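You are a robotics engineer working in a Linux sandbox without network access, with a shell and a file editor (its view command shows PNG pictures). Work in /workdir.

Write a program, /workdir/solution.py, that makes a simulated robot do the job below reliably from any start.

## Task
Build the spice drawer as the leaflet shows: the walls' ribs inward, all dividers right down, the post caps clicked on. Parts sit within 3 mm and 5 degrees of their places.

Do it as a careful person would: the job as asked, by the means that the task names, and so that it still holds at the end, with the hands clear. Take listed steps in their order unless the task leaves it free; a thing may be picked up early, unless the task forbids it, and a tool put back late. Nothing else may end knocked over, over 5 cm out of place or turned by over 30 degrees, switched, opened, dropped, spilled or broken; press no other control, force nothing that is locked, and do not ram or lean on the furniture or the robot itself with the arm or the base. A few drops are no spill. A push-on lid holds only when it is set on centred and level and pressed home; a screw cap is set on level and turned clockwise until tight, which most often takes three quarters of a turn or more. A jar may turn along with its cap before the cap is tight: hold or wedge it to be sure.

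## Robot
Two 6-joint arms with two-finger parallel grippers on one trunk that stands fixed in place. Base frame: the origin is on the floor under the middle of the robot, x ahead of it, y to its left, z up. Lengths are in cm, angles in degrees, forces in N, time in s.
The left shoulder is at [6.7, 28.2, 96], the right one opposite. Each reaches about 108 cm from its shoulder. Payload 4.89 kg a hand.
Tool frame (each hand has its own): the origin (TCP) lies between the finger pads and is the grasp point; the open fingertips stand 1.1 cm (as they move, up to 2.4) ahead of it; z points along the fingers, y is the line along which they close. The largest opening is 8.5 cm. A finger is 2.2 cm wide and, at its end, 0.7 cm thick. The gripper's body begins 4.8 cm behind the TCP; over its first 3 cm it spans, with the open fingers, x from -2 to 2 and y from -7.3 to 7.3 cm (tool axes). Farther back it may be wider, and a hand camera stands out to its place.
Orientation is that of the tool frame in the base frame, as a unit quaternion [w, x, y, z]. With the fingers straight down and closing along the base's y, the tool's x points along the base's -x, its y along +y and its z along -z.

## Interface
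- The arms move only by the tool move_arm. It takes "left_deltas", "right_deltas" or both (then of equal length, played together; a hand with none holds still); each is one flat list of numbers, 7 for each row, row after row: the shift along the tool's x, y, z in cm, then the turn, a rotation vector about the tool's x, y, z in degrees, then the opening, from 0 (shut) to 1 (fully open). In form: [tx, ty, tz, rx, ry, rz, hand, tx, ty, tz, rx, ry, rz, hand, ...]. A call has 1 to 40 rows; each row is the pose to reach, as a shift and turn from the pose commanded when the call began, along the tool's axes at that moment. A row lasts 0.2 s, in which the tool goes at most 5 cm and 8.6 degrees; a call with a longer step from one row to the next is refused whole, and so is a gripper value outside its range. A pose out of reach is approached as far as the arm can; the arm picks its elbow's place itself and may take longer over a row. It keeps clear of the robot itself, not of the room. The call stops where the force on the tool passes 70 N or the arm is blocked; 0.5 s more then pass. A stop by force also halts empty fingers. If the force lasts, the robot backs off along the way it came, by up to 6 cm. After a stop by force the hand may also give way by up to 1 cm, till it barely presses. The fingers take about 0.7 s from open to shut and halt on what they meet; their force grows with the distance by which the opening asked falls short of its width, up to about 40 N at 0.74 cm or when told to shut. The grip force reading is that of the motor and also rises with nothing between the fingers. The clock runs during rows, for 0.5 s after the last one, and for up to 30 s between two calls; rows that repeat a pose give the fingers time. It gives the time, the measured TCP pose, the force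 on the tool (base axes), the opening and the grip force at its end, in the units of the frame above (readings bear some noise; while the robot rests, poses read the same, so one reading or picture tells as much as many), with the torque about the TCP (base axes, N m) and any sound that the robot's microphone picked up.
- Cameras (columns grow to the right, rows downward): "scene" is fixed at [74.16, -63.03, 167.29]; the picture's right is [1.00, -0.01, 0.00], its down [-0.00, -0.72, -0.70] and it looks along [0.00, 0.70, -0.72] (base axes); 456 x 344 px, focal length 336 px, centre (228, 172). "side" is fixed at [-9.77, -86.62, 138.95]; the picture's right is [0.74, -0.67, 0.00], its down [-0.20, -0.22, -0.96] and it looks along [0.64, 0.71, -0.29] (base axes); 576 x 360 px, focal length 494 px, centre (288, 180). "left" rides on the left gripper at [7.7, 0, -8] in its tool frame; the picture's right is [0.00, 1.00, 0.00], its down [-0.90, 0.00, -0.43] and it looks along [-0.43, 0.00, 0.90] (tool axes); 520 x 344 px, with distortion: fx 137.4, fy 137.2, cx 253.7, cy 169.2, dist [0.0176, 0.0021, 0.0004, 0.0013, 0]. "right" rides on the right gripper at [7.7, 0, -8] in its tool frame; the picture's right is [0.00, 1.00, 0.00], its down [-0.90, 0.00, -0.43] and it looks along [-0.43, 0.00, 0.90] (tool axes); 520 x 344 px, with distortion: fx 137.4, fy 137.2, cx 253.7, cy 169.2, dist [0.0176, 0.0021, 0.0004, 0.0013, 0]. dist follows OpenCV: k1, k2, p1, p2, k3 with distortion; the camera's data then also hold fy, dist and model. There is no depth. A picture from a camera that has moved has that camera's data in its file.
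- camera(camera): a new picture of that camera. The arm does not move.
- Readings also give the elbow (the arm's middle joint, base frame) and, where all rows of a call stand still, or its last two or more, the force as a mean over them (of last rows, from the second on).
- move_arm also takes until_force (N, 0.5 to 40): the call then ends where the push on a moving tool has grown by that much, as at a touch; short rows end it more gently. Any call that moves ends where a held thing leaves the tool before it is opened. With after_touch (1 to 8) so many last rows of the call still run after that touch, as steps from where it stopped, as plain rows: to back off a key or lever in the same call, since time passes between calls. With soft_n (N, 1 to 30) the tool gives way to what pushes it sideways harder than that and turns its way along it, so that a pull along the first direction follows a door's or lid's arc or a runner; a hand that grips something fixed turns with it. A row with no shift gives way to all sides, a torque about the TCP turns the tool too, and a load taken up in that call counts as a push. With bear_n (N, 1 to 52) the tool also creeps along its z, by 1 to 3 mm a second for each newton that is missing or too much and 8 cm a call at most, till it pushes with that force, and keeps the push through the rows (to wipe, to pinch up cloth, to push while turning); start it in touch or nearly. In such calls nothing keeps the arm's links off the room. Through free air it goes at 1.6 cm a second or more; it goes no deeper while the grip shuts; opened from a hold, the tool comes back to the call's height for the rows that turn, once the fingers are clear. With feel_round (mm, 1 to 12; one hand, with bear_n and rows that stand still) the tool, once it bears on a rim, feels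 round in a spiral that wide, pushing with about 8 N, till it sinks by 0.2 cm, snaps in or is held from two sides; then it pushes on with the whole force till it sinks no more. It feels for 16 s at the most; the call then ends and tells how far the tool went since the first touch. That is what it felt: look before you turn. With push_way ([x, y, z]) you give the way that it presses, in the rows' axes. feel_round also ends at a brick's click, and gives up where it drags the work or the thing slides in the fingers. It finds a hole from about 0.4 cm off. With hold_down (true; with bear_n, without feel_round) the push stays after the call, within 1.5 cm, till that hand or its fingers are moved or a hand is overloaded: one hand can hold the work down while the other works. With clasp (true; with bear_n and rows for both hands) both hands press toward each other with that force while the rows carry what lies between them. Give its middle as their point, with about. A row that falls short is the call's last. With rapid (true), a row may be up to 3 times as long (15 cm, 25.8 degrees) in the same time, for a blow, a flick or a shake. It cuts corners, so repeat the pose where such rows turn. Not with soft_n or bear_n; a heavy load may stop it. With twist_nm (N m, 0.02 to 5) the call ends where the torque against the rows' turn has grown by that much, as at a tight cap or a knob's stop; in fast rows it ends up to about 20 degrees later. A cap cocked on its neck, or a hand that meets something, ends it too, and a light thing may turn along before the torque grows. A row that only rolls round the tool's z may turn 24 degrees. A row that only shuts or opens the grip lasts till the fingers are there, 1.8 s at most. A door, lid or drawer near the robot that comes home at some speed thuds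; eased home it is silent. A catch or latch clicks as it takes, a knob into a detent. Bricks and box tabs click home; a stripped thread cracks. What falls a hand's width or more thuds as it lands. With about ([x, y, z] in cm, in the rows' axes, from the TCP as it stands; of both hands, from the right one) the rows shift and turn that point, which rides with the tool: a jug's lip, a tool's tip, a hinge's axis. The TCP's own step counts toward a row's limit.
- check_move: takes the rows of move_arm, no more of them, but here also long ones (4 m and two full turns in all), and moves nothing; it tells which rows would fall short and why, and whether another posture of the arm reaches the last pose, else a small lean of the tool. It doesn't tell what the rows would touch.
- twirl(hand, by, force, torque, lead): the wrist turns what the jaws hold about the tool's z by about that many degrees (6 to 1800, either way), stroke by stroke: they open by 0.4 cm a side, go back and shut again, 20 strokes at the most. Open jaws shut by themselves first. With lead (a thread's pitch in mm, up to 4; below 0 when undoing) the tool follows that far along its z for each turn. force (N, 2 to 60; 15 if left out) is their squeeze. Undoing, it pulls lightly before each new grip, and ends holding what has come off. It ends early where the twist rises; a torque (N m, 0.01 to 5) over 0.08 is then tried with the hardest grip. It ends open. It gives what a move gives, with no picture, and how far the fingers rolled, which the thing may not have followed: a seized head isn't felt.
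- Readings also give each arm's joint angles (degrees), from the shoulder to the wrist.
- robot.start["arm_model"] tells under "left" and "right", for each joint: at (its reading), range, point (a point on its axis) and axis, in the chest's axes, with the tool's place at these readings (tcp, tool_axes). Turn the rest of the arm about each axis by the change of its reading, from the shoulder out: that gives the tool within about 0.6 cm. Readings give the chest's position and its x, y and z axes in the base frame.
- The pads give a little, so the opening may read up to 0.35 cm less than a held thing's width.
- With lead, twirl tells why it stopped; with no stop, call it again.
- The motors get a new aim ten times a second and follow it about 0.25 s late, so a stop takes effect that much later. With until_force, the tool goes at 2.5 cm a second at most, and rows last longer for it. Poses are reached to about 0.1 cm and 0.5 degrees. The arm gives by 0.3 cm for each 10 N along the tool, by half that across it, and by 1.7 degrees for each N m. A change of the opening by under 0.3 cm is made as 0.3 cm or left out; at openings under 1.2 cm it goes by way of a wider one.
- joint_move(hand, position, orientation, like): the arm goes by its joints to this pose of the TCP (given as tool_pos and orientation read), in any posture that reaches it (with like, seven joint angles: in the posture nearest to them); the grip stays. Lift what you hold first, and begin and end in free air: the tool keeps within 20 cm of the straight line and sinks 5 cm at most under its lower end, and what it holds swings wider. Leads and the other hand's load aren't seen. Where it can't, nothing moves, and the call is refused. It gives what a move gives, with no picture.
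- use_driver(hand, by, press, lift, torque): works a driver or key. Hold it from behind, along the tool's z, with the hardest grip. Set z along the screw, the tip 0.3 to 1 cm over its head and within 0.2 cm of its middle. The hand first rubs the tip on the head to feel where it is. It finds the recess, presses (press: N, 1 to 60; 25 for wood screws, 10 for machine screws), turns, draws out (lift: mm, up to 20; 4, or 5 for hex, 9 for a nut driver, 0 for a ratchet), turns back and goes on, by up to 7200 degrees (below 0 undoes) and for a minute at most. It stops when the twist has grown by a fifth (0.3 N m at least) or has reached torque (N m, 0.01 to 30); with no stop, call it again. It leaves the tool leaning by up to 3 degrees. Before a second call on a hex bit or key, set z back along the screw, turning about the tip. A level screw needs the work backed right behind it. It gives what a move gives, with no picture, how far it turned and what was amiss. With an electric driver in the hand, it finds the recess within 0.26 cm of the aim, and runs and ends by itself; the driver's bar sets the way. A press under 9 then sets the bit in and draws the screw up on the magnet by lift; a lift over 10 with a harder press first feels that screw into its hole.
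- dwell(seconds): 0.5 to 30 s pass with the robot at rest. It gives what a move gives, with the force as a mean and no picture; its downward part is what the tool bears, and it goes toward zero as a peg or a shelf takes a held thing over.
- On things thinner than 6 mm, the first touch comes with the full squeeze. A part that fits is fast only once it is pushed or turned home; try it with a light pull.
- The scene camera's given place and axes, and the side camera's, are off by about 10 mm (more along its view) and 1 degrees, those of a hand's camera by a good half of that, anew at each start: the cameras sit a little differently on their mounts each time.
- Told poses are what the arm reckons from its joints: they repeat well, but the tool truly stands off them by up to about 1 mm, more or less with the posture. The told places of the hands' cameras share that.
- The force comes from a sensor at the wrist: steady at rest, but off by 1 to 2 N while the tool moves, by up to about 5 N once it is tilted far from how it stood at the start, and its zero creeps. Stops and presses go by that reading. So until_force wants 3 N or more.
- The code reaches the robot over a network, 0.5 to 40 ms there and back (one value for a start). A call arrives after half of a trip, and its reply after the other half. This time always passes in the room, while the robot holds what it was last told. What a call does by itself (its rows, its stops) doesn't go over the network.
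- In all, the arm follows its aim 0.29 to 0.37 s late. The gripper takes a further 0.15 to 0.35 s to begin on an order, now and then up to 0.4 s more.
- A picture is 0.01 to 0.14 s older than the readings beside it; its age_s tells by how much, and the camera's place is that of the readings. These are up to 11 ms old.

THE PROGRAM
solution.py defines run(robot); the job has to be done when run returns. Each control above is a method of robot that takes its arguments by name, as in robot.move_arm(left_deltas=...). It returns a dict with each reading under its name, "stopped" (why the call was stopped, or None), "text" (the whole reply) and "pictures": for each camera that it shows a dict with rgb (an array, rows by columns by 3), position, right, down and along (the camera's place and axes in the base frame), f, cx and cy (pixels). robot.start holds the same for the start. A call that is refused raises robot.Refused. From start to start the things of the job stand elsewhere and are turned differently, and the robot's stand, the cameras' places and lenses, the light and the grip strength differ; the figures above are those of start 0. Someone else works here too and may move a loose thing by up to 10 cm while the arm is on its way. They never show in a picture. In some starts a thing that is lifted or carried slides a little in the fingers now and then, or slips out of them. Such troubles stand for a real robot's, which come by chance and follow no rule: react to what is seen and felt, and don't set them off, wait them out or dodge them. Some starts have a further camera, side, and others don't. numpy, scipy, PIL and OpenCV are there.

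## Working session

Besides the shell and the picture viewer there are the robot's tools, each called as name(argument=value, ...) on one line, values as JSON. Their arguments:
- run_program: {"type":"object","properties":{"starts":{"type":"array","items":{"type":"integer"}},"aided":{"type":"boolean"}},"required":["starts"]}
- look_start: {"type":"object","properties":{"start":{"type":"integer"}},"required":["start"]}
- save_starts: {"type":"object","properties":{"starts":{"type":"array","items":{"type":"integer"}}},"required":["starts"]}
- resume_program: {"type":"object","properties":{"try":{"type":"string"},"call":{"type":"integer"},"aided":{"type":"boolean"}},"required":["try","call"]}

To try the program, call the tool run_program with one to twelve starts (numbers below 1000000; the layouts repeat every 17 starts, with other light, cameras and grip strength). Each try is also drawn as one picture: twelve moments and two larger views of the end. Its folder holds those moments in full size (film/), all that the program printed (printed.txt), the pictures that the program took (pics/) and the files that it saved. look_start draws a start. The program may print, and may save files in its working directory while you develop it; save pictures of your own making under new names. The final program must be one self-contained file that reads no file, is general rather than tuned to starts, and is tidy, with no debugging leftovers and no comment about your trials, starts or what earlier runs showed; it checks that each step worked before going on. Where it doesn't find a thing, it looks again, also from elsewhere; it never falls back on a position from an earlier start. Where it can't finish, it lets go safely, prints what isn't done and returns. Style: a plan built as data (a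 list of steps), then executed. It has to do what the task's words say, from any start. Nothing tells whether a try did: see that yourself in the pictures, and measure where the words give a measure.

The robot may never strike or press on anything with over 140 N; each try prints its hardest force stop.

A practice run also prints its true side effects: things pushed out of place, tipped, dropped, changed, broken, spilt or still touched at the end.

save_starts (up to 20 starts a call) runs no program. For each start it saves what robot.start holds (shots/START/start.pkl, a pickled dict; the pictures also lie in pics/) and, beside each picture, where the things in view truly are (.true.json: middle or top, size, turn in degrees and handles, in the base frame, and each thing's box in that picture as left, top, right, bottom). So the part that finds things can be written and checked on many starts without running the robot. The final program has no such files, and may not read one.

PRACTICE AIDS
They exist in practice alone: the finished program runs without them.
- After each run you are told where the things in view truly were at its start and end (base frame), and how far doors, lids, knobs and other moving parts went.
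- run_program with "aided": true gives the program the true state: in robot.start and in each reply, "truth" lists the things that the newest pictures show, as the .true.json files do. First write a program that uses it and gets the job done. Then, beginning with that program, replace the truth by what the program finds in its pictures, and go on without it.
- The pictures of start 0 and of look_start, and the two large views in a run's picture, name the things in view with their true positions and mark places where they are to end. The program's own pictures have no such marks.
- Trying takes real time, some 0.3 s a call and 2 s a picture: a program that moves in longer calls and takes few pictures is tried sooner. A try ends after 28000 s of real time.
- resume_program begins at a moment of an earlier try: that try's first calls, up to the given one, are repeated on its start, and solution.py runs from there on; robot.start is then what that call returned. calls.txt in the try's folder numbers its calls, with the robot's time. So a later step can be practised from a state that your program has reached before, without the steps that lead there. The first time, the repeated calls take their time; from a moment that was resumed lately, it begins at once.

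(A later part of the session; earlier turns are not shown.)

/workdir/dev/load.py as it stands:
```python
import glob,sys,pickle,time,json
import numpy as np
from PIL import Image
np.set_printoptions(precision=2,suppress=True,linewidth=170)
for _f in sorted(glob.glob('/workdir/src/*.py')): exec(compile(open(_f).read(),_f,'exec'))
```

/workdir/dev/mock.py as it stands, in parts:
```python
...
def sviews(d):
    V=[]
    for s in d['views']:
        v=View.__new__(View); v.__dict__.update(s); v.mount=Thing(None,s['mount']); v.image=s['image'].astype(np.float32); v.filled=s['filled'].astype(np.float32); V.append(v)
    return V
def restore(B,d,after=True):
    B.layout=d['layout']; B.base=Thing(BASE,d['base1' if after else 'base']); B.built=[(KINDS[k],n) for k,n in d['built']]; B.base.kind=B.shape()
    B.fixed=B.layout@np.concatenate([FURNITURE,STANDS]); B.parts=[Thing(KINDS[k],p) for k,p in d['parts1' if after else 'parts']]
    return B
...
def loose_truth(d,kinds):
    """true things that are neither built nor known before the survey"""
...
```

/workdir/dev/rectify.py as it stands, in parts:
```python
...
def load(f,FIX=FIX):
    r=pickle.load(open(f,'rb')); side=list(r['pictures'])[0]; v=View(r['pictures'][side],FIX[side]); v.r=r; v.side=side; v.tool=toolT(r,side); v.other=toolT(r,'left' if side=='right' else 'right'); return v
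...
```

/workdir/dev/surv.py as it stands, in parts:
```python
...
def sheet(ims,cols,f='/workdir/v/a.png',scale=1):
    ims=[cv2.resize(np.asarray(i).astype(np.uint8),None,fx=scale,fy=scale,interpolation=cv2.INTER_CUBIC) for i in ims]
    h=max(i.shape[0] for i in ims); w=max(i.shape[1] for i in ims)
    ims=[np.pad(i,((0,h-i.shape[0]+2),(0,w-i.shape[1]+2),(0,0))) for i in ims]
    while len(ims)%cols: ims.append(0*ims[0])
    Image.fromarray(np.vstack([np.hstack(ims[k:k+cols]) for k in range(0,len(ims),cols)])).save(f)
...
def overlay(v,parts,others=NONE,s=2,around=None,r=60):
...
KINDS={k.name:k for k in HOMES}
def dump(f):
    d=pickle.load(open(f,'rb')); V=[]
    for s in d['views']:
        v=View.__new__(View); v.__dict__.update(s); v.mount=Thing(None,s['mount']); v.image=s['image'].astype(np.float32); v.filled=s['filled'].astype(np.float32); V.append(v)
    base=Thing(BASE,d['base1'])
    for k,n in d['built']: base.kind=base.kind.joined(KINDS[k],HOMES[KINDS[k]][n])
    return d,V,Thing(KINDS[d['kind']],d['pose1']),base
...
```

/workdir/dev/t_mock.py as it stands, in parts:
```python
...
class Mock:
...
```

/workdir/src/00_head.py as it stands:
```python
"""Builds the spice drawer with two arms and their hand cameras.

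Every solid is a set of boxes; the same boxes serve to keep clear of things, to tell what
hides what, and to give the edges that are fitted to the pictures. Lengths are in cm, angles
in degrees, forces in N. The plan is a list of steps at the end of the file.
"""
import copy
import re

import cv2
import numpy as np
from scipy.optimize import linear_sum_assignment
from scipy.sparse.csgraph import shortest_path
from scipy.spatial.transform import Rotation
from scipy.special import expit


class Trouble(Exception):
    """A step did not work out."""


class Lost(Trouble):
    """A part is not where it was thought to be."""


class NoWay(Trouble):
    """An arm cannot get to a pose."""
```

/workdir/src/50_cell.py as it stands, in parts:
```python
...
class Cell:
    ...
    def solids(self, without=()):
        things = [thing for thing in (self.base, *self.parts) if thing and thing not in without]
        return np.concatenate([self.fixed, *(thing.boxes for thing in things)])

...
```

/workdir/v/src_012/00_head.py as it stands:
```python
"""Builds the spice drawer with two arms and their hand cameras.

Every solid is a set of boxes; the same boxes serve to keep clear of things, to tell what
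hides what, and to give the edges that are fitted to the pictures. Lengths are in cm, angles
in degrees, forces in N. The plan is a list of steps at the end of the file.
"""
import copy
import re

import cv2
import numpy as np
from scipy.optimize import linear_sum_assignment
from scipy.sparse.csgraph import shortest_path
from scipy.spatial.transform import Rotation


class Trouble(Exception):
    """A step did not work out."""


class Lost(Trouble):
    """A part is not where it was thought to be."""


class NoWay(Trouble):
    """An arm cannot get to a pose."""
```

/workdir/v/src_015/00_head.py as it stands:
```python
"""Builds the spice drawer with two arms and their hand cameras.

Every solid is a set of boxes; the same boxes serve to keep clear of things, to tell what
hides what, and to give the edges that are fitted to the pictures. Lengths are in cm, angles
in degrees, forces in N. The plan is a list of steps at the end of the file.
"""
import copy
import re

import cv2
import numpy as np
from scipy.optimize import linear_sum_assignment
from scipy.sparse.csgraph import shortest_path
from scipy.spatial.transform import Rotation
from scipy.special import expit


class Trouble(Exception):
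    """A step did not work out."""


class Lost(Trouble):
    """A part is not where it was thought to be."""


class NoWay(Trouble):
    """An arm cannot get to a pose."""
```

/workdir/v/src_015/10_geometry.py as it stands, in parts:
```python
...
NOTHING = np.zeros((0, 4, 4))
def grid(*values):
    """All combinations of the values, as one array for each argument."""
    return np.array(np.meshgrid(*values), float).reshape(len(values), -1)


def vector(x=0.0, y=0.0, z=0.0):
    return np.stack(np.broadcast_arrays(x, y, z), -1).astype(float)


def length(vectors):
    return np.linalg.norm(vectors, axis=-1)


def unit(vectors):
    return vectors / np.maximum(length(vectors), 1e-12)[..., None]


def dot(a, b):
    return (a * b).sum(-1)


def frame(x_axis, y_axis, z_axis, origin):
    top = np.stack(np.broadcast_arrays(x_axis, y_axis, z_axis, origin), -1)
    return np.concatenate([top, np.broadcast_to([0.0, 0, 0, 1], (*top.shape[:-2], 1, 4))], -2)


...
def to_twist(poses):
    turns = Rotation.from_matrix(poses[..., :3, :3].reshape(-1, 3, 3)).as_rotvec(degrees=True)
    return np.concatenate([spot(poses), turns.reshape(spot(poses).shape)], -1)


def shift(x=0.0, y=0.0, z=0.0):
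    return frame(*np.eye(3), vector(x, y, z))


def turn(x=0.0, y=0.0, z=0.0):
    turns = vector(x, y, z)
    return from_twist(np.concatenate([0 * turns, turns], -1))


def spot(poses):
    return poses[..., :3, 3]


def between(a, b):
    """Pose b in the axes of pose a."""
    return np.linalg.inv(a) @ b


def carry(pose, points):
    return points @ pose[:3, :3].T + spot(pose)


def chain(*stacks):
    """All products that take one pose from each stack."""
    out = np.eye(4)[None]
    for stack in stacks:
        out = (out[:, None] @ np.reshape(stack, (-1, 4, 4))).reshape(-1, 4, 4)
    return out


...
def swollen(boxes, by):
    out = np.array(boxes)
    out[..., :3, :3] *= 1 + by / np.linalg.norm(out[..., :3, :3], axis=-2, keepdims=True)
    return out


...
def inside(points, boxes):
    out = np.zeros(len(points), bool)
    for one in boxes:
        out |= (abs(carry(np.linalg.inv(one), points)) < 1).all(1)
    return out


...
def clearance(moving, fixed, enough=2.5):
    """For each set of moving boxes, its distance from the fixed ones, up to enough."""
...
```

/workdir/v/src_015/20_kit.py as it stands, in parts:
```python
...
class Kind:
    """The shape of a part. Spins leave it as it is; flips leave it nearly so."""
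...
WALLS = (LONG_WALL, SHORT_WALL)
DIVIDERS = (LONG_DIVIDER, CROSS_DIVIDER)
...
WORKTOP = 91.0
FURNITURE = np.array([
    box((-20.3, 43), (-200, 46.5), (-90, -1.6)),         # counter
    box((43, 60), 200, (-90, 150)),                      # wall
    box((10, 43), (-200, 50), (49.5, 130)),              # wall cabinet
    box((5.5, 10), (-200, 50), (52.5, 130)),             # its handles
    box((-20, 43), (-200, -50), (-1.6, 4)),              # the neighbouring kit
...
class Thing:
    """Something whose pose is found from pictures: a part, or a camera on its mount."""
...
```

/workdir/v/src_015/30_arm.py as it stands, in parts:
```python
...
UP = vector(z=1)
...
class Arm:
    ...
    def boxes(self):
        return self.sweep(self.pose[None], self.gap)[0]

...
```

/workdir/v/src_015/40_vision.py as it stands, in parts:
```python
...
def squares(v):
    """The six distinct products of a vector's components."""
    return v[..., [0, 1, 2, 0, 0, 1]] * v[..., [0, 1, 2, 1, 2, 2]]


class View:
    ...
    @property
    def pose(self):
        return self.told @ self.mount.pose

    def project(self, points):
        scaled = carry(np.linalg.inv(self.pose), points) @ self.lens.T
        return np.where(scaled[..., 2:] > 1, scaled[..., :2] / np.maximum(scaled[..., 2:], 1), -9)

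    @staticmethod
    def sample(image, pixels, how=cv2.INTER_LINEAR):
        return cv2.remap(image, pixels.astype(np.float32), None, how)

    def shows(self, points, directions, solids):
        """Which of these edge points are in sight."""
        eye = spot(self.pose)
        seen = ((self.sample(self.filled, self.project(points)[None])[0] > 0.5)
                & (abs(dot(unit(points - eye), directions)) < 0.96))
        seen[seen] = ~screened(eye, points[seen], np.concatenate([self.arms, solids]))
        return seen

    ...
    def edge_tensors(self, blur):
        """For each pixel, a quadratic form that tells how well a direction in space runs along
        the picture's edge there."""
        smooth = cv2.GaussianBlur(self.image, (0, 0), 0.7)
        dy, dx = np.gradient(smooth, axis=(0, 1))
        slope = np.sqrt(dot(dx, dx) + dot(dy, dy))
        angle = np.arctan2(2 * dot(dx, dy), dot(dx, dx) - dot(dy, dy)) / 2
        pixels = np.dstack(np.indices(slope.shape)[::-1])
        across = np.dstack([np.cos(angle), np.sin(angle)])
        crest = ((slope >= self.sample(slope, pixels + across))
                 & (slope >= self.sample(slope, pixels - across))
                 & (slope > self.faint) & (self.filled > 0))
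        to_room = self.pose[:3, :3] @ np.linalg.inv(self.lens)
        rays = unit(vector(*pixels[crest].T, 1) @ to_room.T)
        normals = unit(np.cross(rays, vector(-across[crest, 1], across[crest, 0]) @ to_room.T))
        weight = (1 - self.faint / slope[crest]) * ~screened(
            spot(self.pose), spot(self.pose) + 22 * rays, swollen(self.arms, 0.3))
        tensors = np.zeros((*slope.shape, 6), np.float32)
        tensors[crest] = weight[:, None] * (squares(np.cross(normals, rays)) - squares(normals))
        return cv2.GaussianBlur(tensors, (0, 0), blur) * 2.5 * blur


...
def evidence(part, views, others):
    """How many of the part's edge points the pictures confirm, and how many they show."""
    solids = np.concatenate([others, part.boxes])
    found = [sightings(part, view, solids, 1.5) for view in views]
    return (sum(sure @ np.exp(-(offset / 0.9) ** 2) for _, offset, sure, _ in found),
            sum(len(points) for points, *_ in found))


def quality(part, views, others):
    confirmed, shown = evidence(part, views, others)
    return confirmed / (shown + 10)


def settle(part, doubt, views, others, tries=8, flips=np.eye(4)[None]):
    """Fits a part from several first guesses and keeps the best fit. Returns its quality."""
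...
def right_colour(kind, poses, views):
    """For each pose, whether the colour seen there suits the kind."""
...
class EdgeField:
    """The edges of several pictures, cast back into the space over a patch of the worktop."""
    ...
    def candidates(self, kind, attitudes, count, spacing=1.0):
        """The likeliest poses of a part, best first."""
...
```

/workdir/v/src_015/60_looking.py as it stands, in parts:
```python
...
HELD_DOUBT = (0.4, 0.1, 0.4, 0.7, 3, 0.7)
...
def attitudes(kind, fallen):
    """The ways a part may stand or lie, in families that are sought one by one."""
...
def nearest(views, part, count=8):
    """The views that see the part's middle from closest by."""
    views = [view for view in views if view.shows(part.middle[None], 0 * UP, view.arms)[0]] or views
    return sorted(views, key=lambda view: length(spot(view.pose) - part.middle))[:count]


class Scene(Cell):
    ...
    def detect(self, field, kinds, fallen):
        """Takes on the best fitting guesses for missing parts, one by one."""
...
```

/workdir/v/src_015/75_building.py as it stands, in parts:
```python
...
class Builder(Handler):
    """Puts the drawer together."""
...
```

```bash
cd /workdir; export OMP_NUM_THREADS=1 OPENBLAS_NUM_THREADS=1; cat > dev/t_tmp.py <<'P'
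exec(open('/workdir/dev/mock.py').read())
ims=[]
for f in '0/s0501 1/s0359 11/s0426 12/s0530 13/s0343 2/s0469 2/s0665 7/s0847 9/s0384'.split():
    d=pickle.load(open(f'/workdir/runs/014_start{f}.pkl','rb')); V=sviews(d)
    k,c,t=loose_truth(d,WALLS)[-1]; w=Thing(k,shift(*c)@shift(z=-3.5))
    def cen(v):
        u=v.project(c[None])[0]; return length((u-(254,120))/(200,110))+length(spot(v.pose)-c)/40
    v=sorted(V,key=cen)[0]; ims.append(overlay(v,[],NOTHING,2,c,115))
sheet(ims,3)
P
python dev/t_tmp.py
```

```text
(no output)
```

View /workdir/v/a.png

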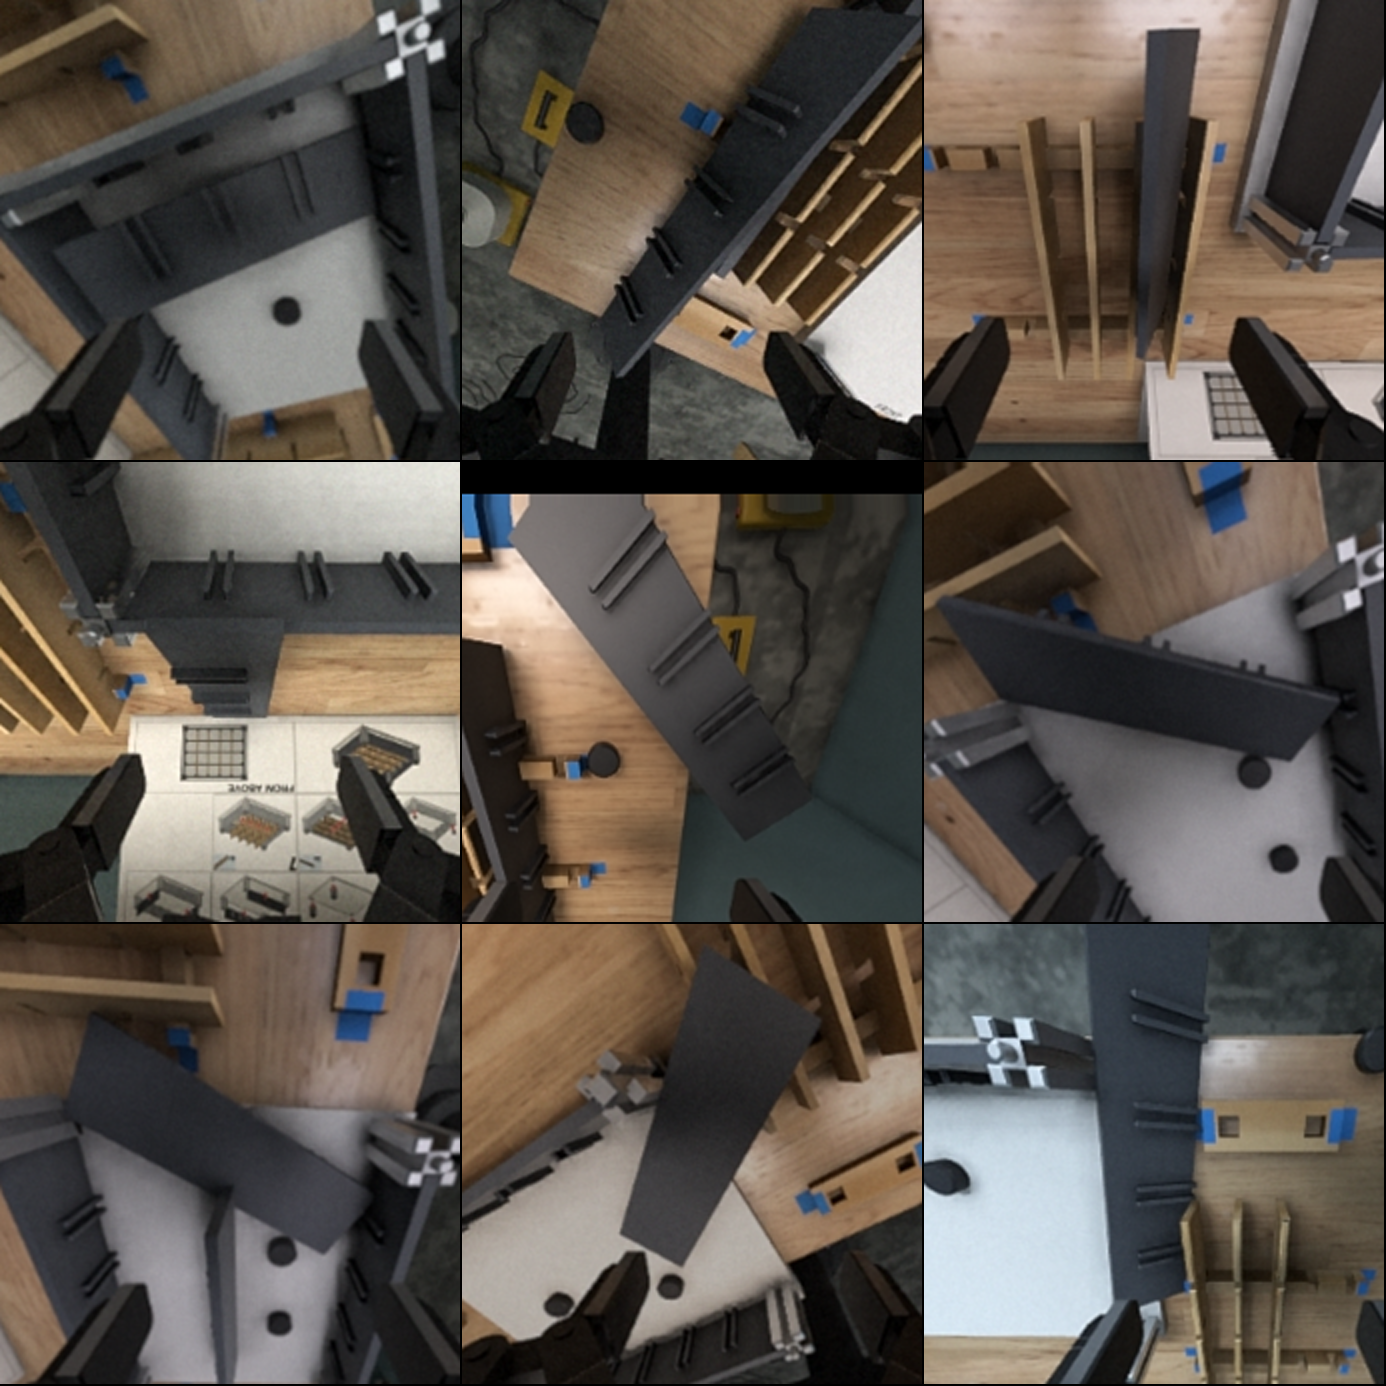

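```bash
cd /workdir; export OMP_NUM_THREADS=1 OPENBLAS_NUM_THREADS=1; python - <<'P'
def sub(f,a,b):
    s=open(f).read(); assert s.count(a)==1,(f,a,s.count(a)); open(f,'w').write(s.replace(a,b))
sub('src/40_vision.py','''    @staticmethod
    def sample(image''','''    def rays(self, pixels):
        to_room = self.pose[:3, :3] @ np.linalg.inv(self.lens)
        return unit(vector(pixels[..., 0], pixels[..., 1], 1) @ to_room.T)

    def segments(self):
        """The long straight edges in the picture, each as the rays to its two ends."""
        grey = np.sqrt(255 * self.image.clip(0, 255).mean(-1)).astype(np.uint8)
        ends = cv2.createLineSegmentDetector().detect(grey)[0]
        ends = np.reshape([] if ends is None else ends, (-1, 2, 2))
        return self.rays(ends[length(ends[:, 0] - ends[:, 1]) > 20])

    @staticmethod
    def sample(image''')
sub('src/40_vision.py','''        to_room = self.pose[:3, :3] @ np.linalg.inv(self.lens)
        rays = unit(vector(*pixels[crest].T, 1) @ to_room.T)
        normals = unit(np.cross(rays, vector(-across[crest, 1], across[crest, 0]) @ to_room.T))
''','''        rays = self.rays(pixels[crest])
        normals = unit(np.cross(rays, self.rays(pixels[crest] + across[crest, ::-1] * (-1, 1))))
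''')
open('src/40_vision.py','a').write('''
    def support(self, points, directions):
        """For rows of edge points, how well the pictures bear each row out."""
        forms, total = squares(directions) * (1, 1, 1, 2, 2, 2), 0
        for view, tensors in zip(self.views, self.tensors):
            total += np.maximum(dot(view.sample(tensors, view.project(points)), forms), 0).mean(-1)
        return total

    def lines(self, known, count):
        """The clearest straight edges over the patch that are not on known solids, each as a
        pose at its middle with x along it."""
        rays = [view.segments() for view in self.views]
        eyes = np.repeat([spot(view.pose) for view in self.views], [len(r) for r in rays], 0)
        rays = np.concatenate(rays)
        normals = unit(np.cross(rays[:, 0], rays[:, 1]))
        depth = dot(normals, eyes - eyes[:, None])[..., None] / (
            np.einsum("jk,iek->ije", normals, rays) + 1e-9)
        ends = eyes[:, None, None] + depth[..., None] * rays[:, None]
        low, high = (self.xs[0], self.ys[0], WORKTOP), (self.xs[-1], self.ys[-1], WORKTOP + 20)
        good = ((ends > low) & (ends < high) & (depth[..., None] > 5)).all((2, 3))
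        i, j = np.nonzero(np.triu(good & good.T & (abs(normals @ normals.T) < 0.97)))
        along = unit(np.cross(normals[i], normals[j]))
        a, b = (np.sort(dot(pair, along[:, None])) for pair in (ends[i, j], ends[j, i]))
        first, last = np.minimum(a, b), np.maximum(a, b)
        spans = last[:, 1] - first[:, 0]
        middles = ends[i, j, 0] + along * (first[:, 0] + spans / 2 - dot(ends[i, j, 0], along))[:, None]
        keep = (first[:, 1] - last[:, 0] > 4) & (spans > 7) & (spans < 31) & (abs(along[:, 2]) < 0.8)
        along, middles, spans = along[keep], middles[keep], spans[keep]
        points = middles[:, None] + (spans[:, None] * np.linspace(-0.45, 0.45, 8))[..., None] * along[:, None]
        new = inside(points.reshape(-1, 3), swollen(known, 0.3)).reshape(-1, 8).mean(1) < 0.5
        along, middles, spans, points = along[new], middles[new], spans[new], points[new]
        marks = np.concatenate([self.support(points[k:k + 9999], along[k:k + 9999, None])
                                for k in range(0, len(points), 9999)]) * spans ** 0.5
        found = []
        while len(found) < count and marks.max() > 0:
            k = marks.argmax()
            across = unit(np.cross(UP, along[k]))
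            found.append(frame(along[k], across, np.cross(along[k], across), middles[k]))
            marks[length(np.cross(points - middles[k], along[k])).mean(1) < 1.2] = 0
        return found

    def plates(self, kind, lines):
        """The likeliest poses of a plate that has one of the lines for a long edge."""
        def best(poses):
            marks = self.support(kind.outline[:, :3] @ poses[:, :3, :3].swapaxes(1, 2) + spot(poses)[:, None],
                                 kind.outline[:, 3:] @ poses[:, :3, :3].swapaxes(1, 2))
            return poses[marks.argmax()], marks.max()

        rolls = chain(turn(x=np.arange(0, 360, 3)), shift(y=[-kind.width / 2, kind.width / 2]))
        slides = shift(x=np.arange(-12, 12.1, 0.3))
        found = [best(best(line @ rolls)[0] @ slides) for line in lines]
        return np.array([pose for pose, _ in sorted(found, key=lambda pair: -pair[1])])
''')
P
cat > dev/cases.py <<'P'
CASES=['014_start'+f for f in '0/s0303 0/s0363 0/s0501 0/s0543 1/s0359 1/s0399 11/s0426 11/s0464 12/s0530 12/s0568 13/s0343 2/s0379 2/s0469 2/s0665 2/s0742 7/s0847 9/s0384 9/s0432 4/s0317 13/s0440'.split()]+['015_start108/s0761','015_start110/s0372','015_start103/s0383']
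P
cat > dev/t_tmp.py <<'P'
exec(open('/workdir/dev/mock.py').read()); exec(open('/workdir/dev/cases.py').read())
for f in CASES[int(sys.argv[1])::2]:
    d=pickle.load(open(f'/workdir/runs/{f}.pkl','rb')); V=sviews(d); B=restore(Builder(Mock(0)),d,False); B.base.pose=d['base1']
    k,c,t=loose_truth(d,WALLS+DIVIDERS)[-1]
    t0=time.time(); m=spot(B.layout)[:2]; F=EdgeField(V,m-(30,58),m+(24,58)); t1=time.time()
    Ls=F.lines(B.solids(),12); t2=time.time(); P=F.plates(k,Ls); t3=time.time()
    print(f,k.name,np.diff([t0,t1,t2,t3]).round(1),'err',np.array([length(spot(p@shift(z=k.height/2))-c) for p in P]).round(1),flush=True)
P
python dev/t_tmp.py 0 > /tmp/o0 2>&1 & python dev/t_tmp.py 1 > /tmp/o1 2>&1; wait; cat /tmp/o0 /tmp/o1
```

```text
014_start0/s0303 long wall [1.2 3.4 0.8] err [ 0.4  0.7 20.1  3.6 16.5 19.2  2.2 25.7 21.7 20.9 27.8 16.8]
014_start0/s0501 short wall [1.1 3.4 0.8] err [ 0.4 28.5 26.9 23.6 20.8 31.8 32.2 19.3 20.8  9.1  9.2  6.8]
014_start1/s0359 long wall [1.1 2.5 0.5] err [17.  16.7 60.1 59.7 53.9 16.5 60.2 60.7 45.6 55.9 66.3 11.3]
014_start11/s0426 short wall [0.9 2.7 0.8] err [25.2 19.5 44.7 29.4 13.3 23.7  5.2  0.4  6.4 45.6 12.8 68.8]
014_start12/s0530 short wall [1.  3.2 0.7] err [18.9 31.3 32.5 14.8 30.9 14.7 18.9 20.8 19.9  0.3 31.8 14.6]
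014_start13/s0343 long wall [0.9 2.7 0.6] err [26.5 65.8 67.2 27.6 70.9 26.6 71.3 66.4 67.8 69.4 71.9  0.4]
014_start2/s0469 short wall [0.8 2.4 0.7] err [32.6 14.4  0.3 32.4  3.7 18.1 33.6 21.2 19.3 18.6 17.6 58.2]
014_start2/s0742 short wall [1.  3.  0.6] err [ 0.4  0.3 32.6 17.3 29.7  2.9 15.9 17.5 34.6 15.4 16.2 35. ]
014_start9/s0384 long wall [0.8 4.1 1.2] err [ 0.4 47.2 41.1 39.1 46.5 46.5 18.8  4.5 11.4 47.3 40.1  5.5]
014_start4/s0317 long wall [1.3 3.1 0.8] err [131.1 113.3 132.3 128.2 137.4 112.8 115.7 137.5 130.6 137.8 125.6 134.7]
015_start108/s0761 long divider [1.1 2.7 0.5] err [29.9 14.9 15.1 29.9  0.2 28.8 47.3 46.9 51.4 45.3 29.  53.8]
015_start103/s0383 long wall [1.  2.5 0.6] err [32.6 32.2 57.7 56.  57.7 33.2 34.2 52.4 61.2 24.1 57.1  2.1]
014_start0/s0363 long wall [1.  2.2 0.7] err [25.  42.6 38.8 38.7 25.8 13.7 37.3 35.2 42.1 24.1 39.4 39.9]
014_start0/s0543 short wall [1.1 3.5 0.8] err [ 0.5 24.1 21.  24.  37.2 20.8 22.5 23.6 21.5  7.9 24.5 13.3]
014_start1/s0399 long wall [0.9 2.8 0.8] err [17.  54.3 58.4 14.5 54.4 16.3 61.3 54.  16.8 56.6 61.2  0.4]
014_start11/s0464 short wall [0.9 2.6 0.7] err [28.9 32.7 27.2 26.3 26.7 45.  23.8 47.4 22.9  7.  13.8  0.7]
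014_start12/s0568 short wall [0.9 2.2 0.6] err [17.4 17.4 16.8 20.3 18.  31.7 19.7 17.6 19.2 18.4 21.2 21.1]
014_start2/s0379 long wall [1.  2.6 0.6] err [ 0.1 25.5 31.  34.6 37.5 26.1  1.  21.5 31.2 28.4 27.7 38.5]
014_start2/s0665 short wall [0.8 3.3 0.8] err [ 0.4  0.3 39.  28.9 20.5 15.2 36.2 17.5 17.4  3.4 13.9 17.1]
014_start7/s0847 short wall [1.  3.9 1.3] err [ 0.4  0.6 19.1 35.7 32.2 19.8 16.6 36.9 14.9 16.1  2.4 12.8]
014_start9/s0432 long wall [1.1 3.4 0.8] err [ 4.9 30.2 50.1 46.5 39.1 50.  54.4 47.2 48.9 48.8 54.1 50.7]
014_start13/s0440 long wall [1.  2.2 0.6] err [125.8 129.7 116.9 137.2 113.3 116.1 125.7 111.9 112.9 147.7 146.7 149. ]
015_start110/s0372 short wall [1.  2.5 0.7] err [11.5 52.8  9.7  7.9  5.7 59.5 26.4 12.6 57.9 27.8 58.3 81.4]
```

```bash
cd /workdir; export OMP_NUM_THREADS=1 OPENBLAS_NUM_THREADS=1; python - <<'P'
s=open('src/40_vision.py').read()
a=s.index('    def lines(self'); b=s.index('    def plates(self')
s=s[:a]+'''    def lines(self, count):
        """The straight edges in space that most views agree on, best first, each as a pose at
        its middle with x along it."""
        segments = [view.segments() for view in self.views]
        eyes = np.repeat([spot(view.pose) for view in self.views], list(map(len, segments)), 0)
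        rays = np.concatenate(segments)
        normals = unit(np.cross(rays[:, 0], rays[:, 1]))
        depth = dot(normals, eyes - eyes[:, None])[..., None] / (
            np.einsum("jk,iek->ije", normals, rays) + 1e-9)
        ends = eyes[:, None, None] + depth[..., None] * rays[:, None]
        low, high = (self.xs[0], self.ys[0], WORKTOP - 1), (self.xs[-1], self.ys[-1], WORKTOP + 20)
        good = ((ends > low) & (ends < high) & (depth[..., None] > 5)).all((2, 3))
        i, j = np.nonzero(np.triu(good & good.T & (abs(normals @ normals.T) < 0.97)))
        ends = np.concatenate([ends[i, j], ends[j, i]], 1)
        along = unit(np.cross(normals[i], normals[j]))
        places = dot(ends, along[:, None])
        spans = np.ptp(places, axis=1)
        overlap = abs(places[:, 0] - places[:, 1]) + abs(places[:, 2] - places[:, 3]) - spans
        keep = (overlap > 4) & (spans < 40)
        middles, along, spans = ends[keep].mean(1), along[keep], spans[keep]
        votes = []
        for view, own in zip(self.views, segments):
            toward = middles - spot(view.pose)
            planes = unit(np.cross(toward, along))
            agree = (abs(planes @ own[:, 0].T) < 0.008) & (abs(planes @ own[:, 1].T) < 0.008)
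            near = unit(toward) @ unit(own.sum(1)).T > np.cos(np.arctan(0.6 * spans / length(toward)))[:, None]
            votes.append(sparse.csr_array(agree & near))
        votes, weights, found = sparse.hstack(votes, "csr"), length(rays[:, 0] - rays[:, 1]) ** 0.5, []
        for _ in range(min(count, len(spans))):
            k = np.argmax(votes @ weights)
            weights[votes[[k]].indices] = 0
            across = unit(np.cross(UP, along[k]))
            found.append(frame(along[k], across, np.cross(along[k], across), middles[k]))
        return np.reshape(found, (-1, 4, 4))

'''+s[b:]
s=s.replace('''        found = [best(best(line @ rolls)[0] @ slides) for line in lines]
        return np.array([pose for pose, _ in sorted(found, key=lambda pair: -pair[1])])
''','''        return np.array([best(best(line @ rolls)[0] @ slides)[0] for line in lines])
''')
open('src/40_vision.py','w').write(s)
s=open('src/00_head.py').read().replace('from scipy.optimize','from scipy import sparse\nfrom scipy.optimize'); open('src/00_head.py','w').write(s)
P
cat > dev/t_tmp.py <<'P'
exec(open('/workdir/dev/mock.py').read()); exec(open('/workdir/dev/cases.py').read())
for f in CASES[int(sys.argv[1])::2]:
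    d=pickle.load(open(f'/workdir/runs/{f}.pkl','rb')); V=sviews(d); B=restore(Builder(Mock(0)),d,False); B.base.pose=d['base1']
    k,c,t=loose_truth(d,WALLS+DIVIDERS)[-1]
    t0=time.time(); m=spot(B.layout)[:2]; F=EdgeField(V,m-(30,58),m+(24,58)); t1=time.time()
    Ls=F.lines(120); pts=spot(Ls[:,None]@shift(x=np.linspace(-4,4,5))); new=inside(pts.reshape(-1,3),swollen(B.solids(),.3)).reshape(-1,5).mean(1)<.5
    t2=time.time(); P=F.plates(k,Ls[new][:16]); t3=time.time()
    print(f,k.name,np.diff([t0,t1,t2,t3]).round(1),new.sum(),'err',np.array([length(spot(p@shift(z=k.height/2))-c) for p in P]).round(1),flush=True)
P
python dev/t_tmp.py 0 > /tmp/o0 2>&1 & python dev/t_tmp.py 1 > /tmp/o1 2>&1; wait; cat /tmp/o0 /tmp/o1
```

```text
014_start0/s0303 long wall [1.2 3.1 0.9] 62 err [ 0.5  0.7 17.3 22.4 16.8 23.1 19.1 15.2 26.4 16.3 11.3 11.6 40.2  7.  11.7 22.8]
014_start0/s0501 short wall [1.  3.3 1.1] 66 err [ 0.2 53.7 15.8  7.1 12.5 29.2 11.   0.3 22.2  0.3 37.9  8.9 15.   9.3 21.5 22.5]
014_start1/s0359 long wall [1.2 4.  1.3] 65 err [45.6  0.3 16.6 12.4 54.   0.4 53.4 75.1 48.2 62.5 31.2 52.4 11.7 79.6 66.5 53. ]
014_start11/s0426 short wall [1.2 4.2 1.2] 56 err [24.5 68.3  0.4  0.4 19.5 43.7 33.3  5.4 28.1 19.  18.   4.6 32.3 17.4 53.4 25.3]
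014_start12/s0530 short wall [1.2 4.  1.7] 62 err [18.4 52.4  0.4 18.8 15.4  3.7  7.6 34.5 35.9 32.8  4.8 18.2 19.  11.4 18.2 45.2]
014_start13/s0343 long wall [1.5 3.  0.9] 60 err [18.4 22.  62.7 23.7 58.3 27.5 73.5 20.6 34.  11.2 12.   0.6 19.2 19.8 39.1 53. ]
014_start2/s0469 short wall [0.9 4.7 1.1] 61 err [14.4 57.2  0.6  0.4 25.7 25.1  1.  23.5 19.9 19.8 41.5 31.5  2.3 29.7 22.7 18.8]
014_start2/s0742 short wall [1.2 3.9 0.8] 57 err [57.3  2.7  0.3 23.7 21.2  2.4 27.  39.6 18.9 21.  17.2 42.4 15.3 29.9 18.  21.3]
014_start9/s0384 long wall [0.9 2.8 0.9] 65 err [34.3  4.8 44.3  0.3 30.  21.8 17.8 41.  15.2 40.5 37.2 25.6 23.3 12.2 29.1 55.4]
014_start4/s0317 long wall [0.9 3.1 1.2] 65 err [129.3 110.2 115.  114.9 115.  118.3 102.5 132.5 131.8 114.9 119.6 137.6 150.7 116.4 129.9 149.9]
015_start108/s0761 long divider [0.9 3.8 1.2] 56 err [18.5 29.9 27.3 33.8 28.5 31.9 35.8 28.8 51.9  2.2 16.7 53.9 81.9 29.8 36.2 24.6]
015_start103/s0383 long wall [1.1 3.4 1.2] 55 err [ 2.1 14.   1.9 17.6 44.9 69.4 19.4 44.5 20.4 16.7 36.8  6.  44.7 24.3 64.9 45. ]
014_start0/s0363 long wall [1.1 1.9 0.6] 68 err [42.  30.8 22.8 38.  33.6 14.2  8.5 32.5 19.3 32.9 28.3 12.4 37.4  6.4 10.  22.7]
014_start0/s0543 short wall [1.  4.4 1.8] 63 err [ 0.3 53.3 12.7 23.   6.1 12.3 11.8  7.8 13.5  0.5 21.5 28.3 30.4  6.5 28.9 25.5]
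014_start1/s0399 long wall [1.5 4.4 1.7] 65 err [ 0.4 12.1  3.2 41.  11.3 18.  42.2 11.2 52.5 28.5 36.4 46.3 45.9 83.4 85.6 47.4]
014_start11/s0464 short wall [1.  3.2 1. ] 61 err [69.3 28.8  0.7 39.2  7.  49.1 36.8 28.  31.1 31.3  0.8 28.1 15.8 38.2 38.5 20.9]
014_start12/s0568 short wall [1.1 3.4 1.1] 59 err [54.6  0.4 16.5 35.  11.8 22.  12.5  4.1  7.8 17.  10.2 15.4 14.1 15.8  9.4  1.4]
014_start2/s0379 long wall [1.1 3.8 1.2] 63 err [38.3  0.2 21.6  0.3 22.3 15.9 25.4 27.6 22.5 17.1 14.1 15.9 17.3 48.7 11.5 14.6]
014_start2/s0665 short wall [1.1 4.2 1.1] 62 err [59.4 16.1 13.9  0.3  0.7 39.7 14.  32.9 25.3  4.4 24.5 20.6 18.9 36.9 32.7 32.5]
014_start7/s0847 short wall [1.1 3.5 1.2] 51 err [ 0.4  0.5 13.9 11.2  2.4 44.5 23.4 41.7 21.5 19.6 36.9 17.8 33.5 23.4  9.4 24.5]
014_start9/s0432 long wall [1.1 4.3 1.2] 68 err [33.1  5.  20.7  4.9 29.7 32.5 41.5 22.4 24.5 46.1 36.7 37.8 12.4 18.3 10.6 46.4]
014_start13/s0440 long wall [1.  2.6 0.8] 67 err [126.1  99.  143.  125.2 109.5 124.4 139.2 149.5 131.8 140.9 116.  122.5 162.1 169.1 136.2 129.7]
015_start110/s0372 short wall [0.8 3.3 1.2] 64 err [80.2  1.4  1.5 47.9 21.9 36.   9.4 33.1 22.8 66.1 47.4 29.  35.5  9.5  1.4 60.6]
```

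```bash
cd /workdir; export OMP_NUM_THREADS=1 OPENBLAS_NUM_THREADS=1; cat > dev/t_cand.py <<'P'
exec(open('/workdir/dev/mock.py').read()); exec(open('/workdir/dev/cases.py').read())
out={}
for f in CASES[int(sys.argv[1])::2]:
    d=pickle.load(open(f'/workdir/runs/{f}.pkl','rb')); V=sviews(d); B=restore(Builder(Mock(0)),d,False); B.base.pose=d['base1']
    k,c,t=loose_truth(d,WALLS+DIVIDERS)[-1]
    m=spot(B.layout)[:2]; F=EdgeField(V,m-(30,58),m+(24,58))
    Ls=F.lines(120); pts=spot(Ls[:,None]@shift(x=np.linspace(-4,4,5))); new=inside(pts.reshape(-1,3),swollen(B.solids(),.3)).reshape(-1,5).mean(1)<.5
    P=list(F.plates(k,Ls[new][:24]))
    for a in attitudes(k,False)+attitudes(k,True):
        p=F.candidates(k,a,400); p=p[right_colour(k,p,V)]
        known=np.concatenate([B.layout@FURNITURE,B.base.boxes,*(q.boxes for q in B.parts)])
        P+=list(p[clearance(p[:,None]@k.solids[:1],known)>-.5][:6])
    out[f]=(k.name,c,P)
pickle.dump(out,open(f'/workdir/v/cand{sys.argv[1]}.pkl','wb'))
P
python dev/t_cand.py 0 & python dev/t_cand.py 1; wait
cat > dev/t_tmp.py <<'P'
exec(open('/workdir/dev/mock.py').read())
def faces(part,views,others):
    k=part.kind; x,y,z=grid(np.linspace(-.46,.46,14)*k.length,np.array([-.5,.5])*k.width,np.array([.15,.5,.85])*k.height)
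    pts=carry(part.pose,vector(x,y,z)); solids=np.concatenate([others,part.boxes]); col=[]; even=[]
    for v in views:
        s=v.shows(pts,0*UP,solids)
        if s.sum()>8:
            c=v.sample(v.image,v.project(pts[s])[None])[0]; col.append(c); l=np.log(c+25); even.append(abs(l-np.median(l,0)).max(1)<.22)
    if not col: return 0,0,0,0
    col=np.vstack(col); w=(col[:,0]-col[:,2])/(col[:,0]+col[:,2]+20)
    return np.concatenate(even).mean(),(w>.12).mean(),(col.mean(1)<125).mean(),len(col)
for f,(kn,c,P) in pickle.load(open(f'/workdir/v/cand{sys.argv[1]}.pkl','rb')).items():
    d=pickle.load(open(f'/workdir/runs/{f}.pkl','rb')); V=sviews(d); B=restore(Builder(Mock(0)),d,False); B.base.pose=d['base1']; k=KINDS[kn]
    plain=Kind(k.name,k.solids[:1]); plain.edges=k.outline; S=B.solids(); known=np.concatenate([B.layout@FURNITURE,B.base.boxes,*(q.boxes for q in B.parts)])
    R=[]
    for p in P:
        t=Thing(plain,p); settle(t,(0.8,.5,.5,5,2,2),nearest(V,t,6),S,1); nv=nearest(V,t)
        R.append([length(t.middle-c),quality(t,nv,S),evidence(t,nv,S)[1],clearance(t.boxes[None],known)[0],*faces(t,nv,S)])
    R=np.array(R); T=R[R[:,0]<.9]; Fa=R[(R[:,0]>.9)&(R[:,3]>-.5)]; Fa=Fa[np.argsort(-Fa[:,1])]
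    print(f,kn); print('  T',T[T[:,1].argmax()] if len(T) else None)
    for r in Fa[:3]: print('  F',r)
P
python dev/t_tmp.py 0 > /tmp/o0 2>&1 & python dev/t_tmp.py 1 > /tmp/o1 2>&1; wait; cat /tmp/o0 /tmp/o1 | tr -s ' '
```

```text
014_start0/s0303 long wall
 T [ 0.37 0.65 488. 0.05 0.96 0. 1. 312. ]
 F [ 6.59 0.37 514. 0.44 0.71 0. 0.87 312. ]
 F [ 8.43 0.36 499. 0.47 0.65 0.02 0.84 310. ]
 F [ 20.34 0.27 399. -0.39 0.64 0.1 0.38 267. ]
014_start0/s0501 short wall
 T [ 0.39 0.53 324. -0.04 0.88 0. 1. 283. ]
 F [ 28.32 0.46 192. -0.46 0.62 0.91 0.78 171. ]
 F [ 22.17 0.22 313. -0.12 0.52 0.28 0.66 293. ]
 F [ 24.53 0.21 358. 0.1 0.73 0.24 0.45 266. ]
014_start1/s0359 long wall
 T [ 0.42 0.53 337. -0.68 0.85 0.06 1. 233. ]
 F [ 13.48 0.39 149. -0.22 0.53 0.89 1. 102. ]
 F [ 72.55 0.34 165. -0.4 0. 0. 0. 0. ]
 F [ 12.24 0.3 327. 0.01 0.41 0.82 0.97 250. ]
014_start11/s0426 short wall
 T [ 0.41 0.64 274. -0.19 0.75 0.3 1. 206. ]
 F [ 42.71 0.3 337. -0.43 0.64 0.18 0.25 288. ]
 F [ 3.33 0.24 265. -0.17 0.52 0.35 0.92 205. ]
 F [ 2.98 0.23 284. -0.18 0.55 0.37 0.97 178. ]
014_start12/s0530 short wall
 T [ 0.29 0.54 370. 0.02 0.82 0. 1. 284. ]
 F [ 36. 0.32 194. 2.5 0.68 0.51 0.61 154. ]
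 F [ 34.48 0.31 172. 2.5 0.54 0.89 0.31 138. ]
 F [ 14.38 0.27 395. 1.11 0.76 0.9 0.25 302. ]
014_start13/s0343 long wall
 T [ 0.36 0.63 385. -0.15 0.73 0. 1. 254. ]
 F [ 6.03 0.44 377. -0.16 0.56 0.14 0.96 257. ]
 F [ 2.54 0.43 348. -0.18 0.72 0. 1. 231. ]
 F [ 11.6 0.41 365. -0.17 0.6 0.16 0.94 251. ]
014_start2/s0469 short wall
 T [ 0.34 0.58 387. -0.23 0.96 0. 1. 304. ]
 F [ 34.34 0.32 158. -0.42 0.68 0.85 0.82 131. ]
 F [ 35.11 0.29 125. -0.32 0.66 0.94 0.86 107. ]
 F [ 22.19 0.26 244. -0.26 0.67 0.08 0.9 193. ]
014_start2/s0742 short wall
 T [ 0.36 0.55 352. -0.82 0.92 0. 1. 299. ]
 F [ 23.76 0.3 175. 2.5 0.63 0.45 0.86 145. ]
 F [ 24.6 0.28 265. -0.13 0.82 0.63 0.66 251. ]
 F [ 38.79 0.27 341. -0.04 0.47 0.96 0.91 267. ]
014_start9/s0384 long wall
 T [ 0.43 0.61 300. -0.2 0.66 0. 1. 270. ]
 F [ 53.54 0.42 293. 0.07 0.77 0.06 0.44 194. ]
 F [ 42.1 0.36 364. -0.2 0.98 0.95 0.33 264. ]
 F [ 42.86 0.34 148. -0.27 0.87 0.02 0.62 138. ]
014_start4/s0317 long wall
 T None
 F [128.7 0.53 273. -0.07 0.96 0.99 0.07 248. ]
 F [116.17 0.33 390. -0.39 0.53 0.75 0.71 262. ]
 F [141.99 0.23 102. -0.3 0. 0. 0. 0. ]
015_start108/s0761 long divider
 T None
 F [ 26.92 0.45 215. -0.32 0.99 0.99 0. 206. ]
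 F [ 25.6 0.44 214. -0.17 0.99 0.99 0.01 212. ]
 F [ 33.8 0.43 214. -0.31 0.99 0.99 0.05 207. ]
015_start103/s0383 long wall
 T [ 0.44 0.51 350. 0.42 0.83 0.1 1. 218. ]
 F [ 17.43 0.33 146. -0.48 0.59 0.79 0.51 148. ]
 F [ 1.94 0.33 359. 0.45 0.77 0.09 0.95 219. ]
 F [ 1.94 0.33 359. 0.45 0.77 0.09 0.95 219. ]
014_start0/s0363 long wall
 T None
 F [ 32.42 0.2 311. 0.86 0.54 0.24 0.44 253. ]
 F [ 15. 0.17 246. -0.4 0.4 0.65 0.71 178. ]
 F [ 42.82 0.16 346. -0.34 0.51 0.28 0.6 247. ]
014_start0/s0543 short wall
 T [ 0.4 0.54 348. -0.07 0.9 0. 1. 273. ]
 F [ 15.09 0.3 106. -0.26 0. 0. 0. 0. ]
 F [ 55.3 0.28 372. 0.46 0.88 0.17 1. 257. ]
 F [ 14.59 0.23 130. -0.2 0. 0. 0. 0. ]
014_start1/s0399 long wall
 T [ 0.42 0.55 321. -0.07 0.76 0.04 1. 241. ]
 F [ 13.08 0.45 271. 0.48 0.77 0.26 1. 167. ]
 F [ 13.08 0.45 271. 0.48 0.77 0.26 1. 167. ]
 F [ 10.95 0.32 296. 0.51 0.77 0.26 1. 190. ]
014_start11/s0464 short wall
 T [ 0.39 0.62 279. -0.13 0.85 0.25 1. 193. ]
 F [ 22.12 0.38 199. -0.37 0.85 0.17 0.98 41. ]
 F [ 16.08 0.34 183. -0.25 0.87 0.4 1. 15. ]
 F [ 18.15 0.32 177. -0.38 0. 0. 0. 0. ]
014_start12/s0568 short wall
 T [ 0.03 0.38 434. -0. 0.68 0.02 0.88 312. ]
 F [ 56.07 0.33 235. 0.35 0.99 0.11 1. 171. ]
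 F [ 55.72 0.29 250. 0.35 0.9 0.1 1. 184. ]
 F [ 7.61 0.27 405. -0.1 0.29 0.49 0.6 296. ]
014_start2/s0379 long wall
 T [ 0.3 0.58 359. -0.06 0.73 0.01 1. 295. ]
 F [ 3.49 0.36 334. -0.06 0.62 0.08 0.98 286. ]
 F [ 10.04 0.34 335. -0.07 0.55 0.23 0.87 297. ]
 F [ 5.61 0.33 326. -0.05 0.59 0.14 0.95 285. ]
014_start2/s0665 short wall
 T [ 0.36 0.52 312. -0.83 0.93 0. 1. 275. ]
 F [ 22.7 0.27 289. 1.39 0.69 0.02 0.26 236. ]
 F [ 42.56 0.23 321. -0.35 0.71 0.79 0.91 242. ]
 F [ 14.42 0.21 303. -0.41 0.8 0. 0.16 147. ]
014_start7/s0847 short wall
 T [ 0.36 0.56 433. -0.33 0.94 0. 1. 304. ]
 F [ 46.72 0.25 278. 0.11 0.69 0.47 0.71 204. ]
 F [ 49.06 0.25 281. 1.26 0.76 0.48 0.71 202. ]
 F [ 24.07 0.25 315. 0.4 0.65 0.09 0.21 264. ]
014_start9/s0432 long wall
 T None
 F [ 40.75 0.4 264. -0.29 1. 0.93 0.16 251. ]
 F [ 36.21 0.35 306. -0.37 0.99 0.89 0.08 283. ]
 F [ 32.76 0.28 431. 0.26 1. 0.82 0.09 276. ]
014_start13/s0440 long wall
 T None
 F [101.41 0.32 198. 0.37 0.87 0.29 1. 147. ]
 F [137.32 0.24 340. 0.96 0.6 0.52 0.21 266. ]
 F [142.47 0.23 363. -0.16 0.67 0.31 0.16 262. ]
015_start110/s0372 short wall
 T [ 0.38 0.68 312. 0.51 0.74 0.44 1. 195. ]
 F [ 1.34 0.43 308. 0.75 0.74 0.55 0.98 179. ]
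 F [ 1.93 0.42 312. 0.47 0.72 0.43 0.94 201. ]
 F [ 1.34 0.42 308. 0.72 0.74 0.55 0.98 179. ]
```

```bash
cd /workdir; export OMP_NUM_THREADS=1 OPENBLAS_NUM_THREADS=1; cat > dev/t_tmp.py <<'P'
exec(open('/workdir/dev/mock.py').read())
import copy
def plainq(p,V,S):
    k=copy.copy(p.kind); k.edges=k.outline; return quality(Thing(k,p.pose),V,S)
R={}
if sys.argv[1]=='0':
  for f in sorted(glob.glob('/workdir/runs/015_*/m0*.pkl')):
    d,V,p,b=dump(f); S=np.concatenate([d['others'],b.boxes]); held=d['doubt']==HELD_DOUBT
    r=[quality(p,V,S),plainq(p,V,S)]
    if p.kind.width<1:
        g=Thing(p.kind,p.pose@shift(z=3)@turn(y=8)@shift(z=-3)); settle(g,HELD_DOUBT,V,S,1); r+=[quality(g,V,S),plainq(g,V,S)] if length(to_twist(between(g.pose,p.pose))[3:])>2 else [np.nan]*2
    R.setdefault((p.kind.name,held),[]).append(r)
else:
  for f in sorted(glob.glob('/workdir/runs/015_*/s004*.pkl')):
    d=pickle.load(open(f,'rb')); B=restore(Builder(Mock(0)),d); V=sviews(d)
    for p in B.parts: R.setdefault((p.kind.name,0),[]).append([quality(p,nearest(V,p),B.solids([p])),plainq(p,nearest(V,p),B.solids([p]))])
for k in sorted(R): print(k,len(R[k]),np.nanpercentile(R[k],[0,5,50,100],axis=0).T.tolist().__repr__()[:0],*np.nanpercentile(R[k],[0,5,50,100],axis=0).T)
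P
python dev/t_tmp.py 0 > /tmp/o0 2>&1 & python dev/t_tmp.py 1 > /tmp/o1 2>&1; wait; cat /tmp/o0 /tmp/o1 | tr -s ' '
```

```text
('cap', True) 83 [0.3 0.32 0.42 0.63] [0.3 0.32 0.42 0.63]
('cross divider', False) 48 [0.47 0.5 0.58 0.73] [0.48 0.51 0.61 0.77] [0.37 0.39 0.42 0.58] [0.34 0.37 0.41 0.6 ]
('cross divider', True) 49 [0.37 0.4 0.51 0.69] [0.42 0.44 0.52 0.69] [0.25 0.25 0.32 0.5 ] [0.19 0.24 0.31 0.45]
('long divider', False) 36 [0.41 0.42 0.52 0.68] [0.44 0.47 0.59 0.7 ] [0.32 0.34 0.41 0.53] [0.3 0.34 0.4 0.5 ]
('long divider', True) 39 [0.34 0.35 0.49 0.61] [0.3 0.42 0.52 0.63] [0.23 0.24 0.32 0.52] [0.16 0.18 0.28 0.48]
('long wall', False) 24 [0.35 0.39 0.45 0.58] [0.3 0.36 0.52 0.67] [0.31 0.31 0.4 0.5 ] [0.22 0.22 0.36 0.56]
('long wall', True) 35 [0.33 0.37 0.46 0.57] [0.24 0.32 0.46 0.67] [0.24 0.26 0.33 0.44] [0.12 0.17 0.23 0.32]
('post', False) 48 [0.3 0.36 0.44 0.6 ] [0.3 0.36 0.44 0.6 ]
('post', True) 50 [0.28 0.36 0.46 0.58] [0.28 0.36 0.46 0.58]
('short wall', False) 24 [0.4 0.41 0.48 0.59] [0.45 0.45 0.53 0.62] [0.34 0.34 0.35 0.47] [0.24 0.25 0.33 0.39]
('short wall', True) 25 [0.37 0.38 0.45 0.55] [0.39 0.39 0.48 0.63] [0.18 0.21 0.28 0.4 ] [0.16 0.2 0.27 0.39]
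('cap', 0) 48 [0.54 0.57 0.66 0.74] [0.54 0.57 0.66 0.74]
('cross divider', 0) 48 [0.54 0.56 0.63 0.74] [0.61 0.63 0.7 0.81]
('long divider', 0) 36 [0.4 0.45 0.54 0.64] [0.47 0.54 0.64 0.71]
('long wall', 0) 22 [0.34 0.37 0.47 0.61] [0.52 0.54 0.66 0.75]
('post', 0) 48 [0.37 0.39 0.46 0.57] [0.37 0.39 0.46 0.57]
('short wall', 0) 24 [0.43 0.45 0.54 0.69] [0.51 0.55 0.63 0.78]
```

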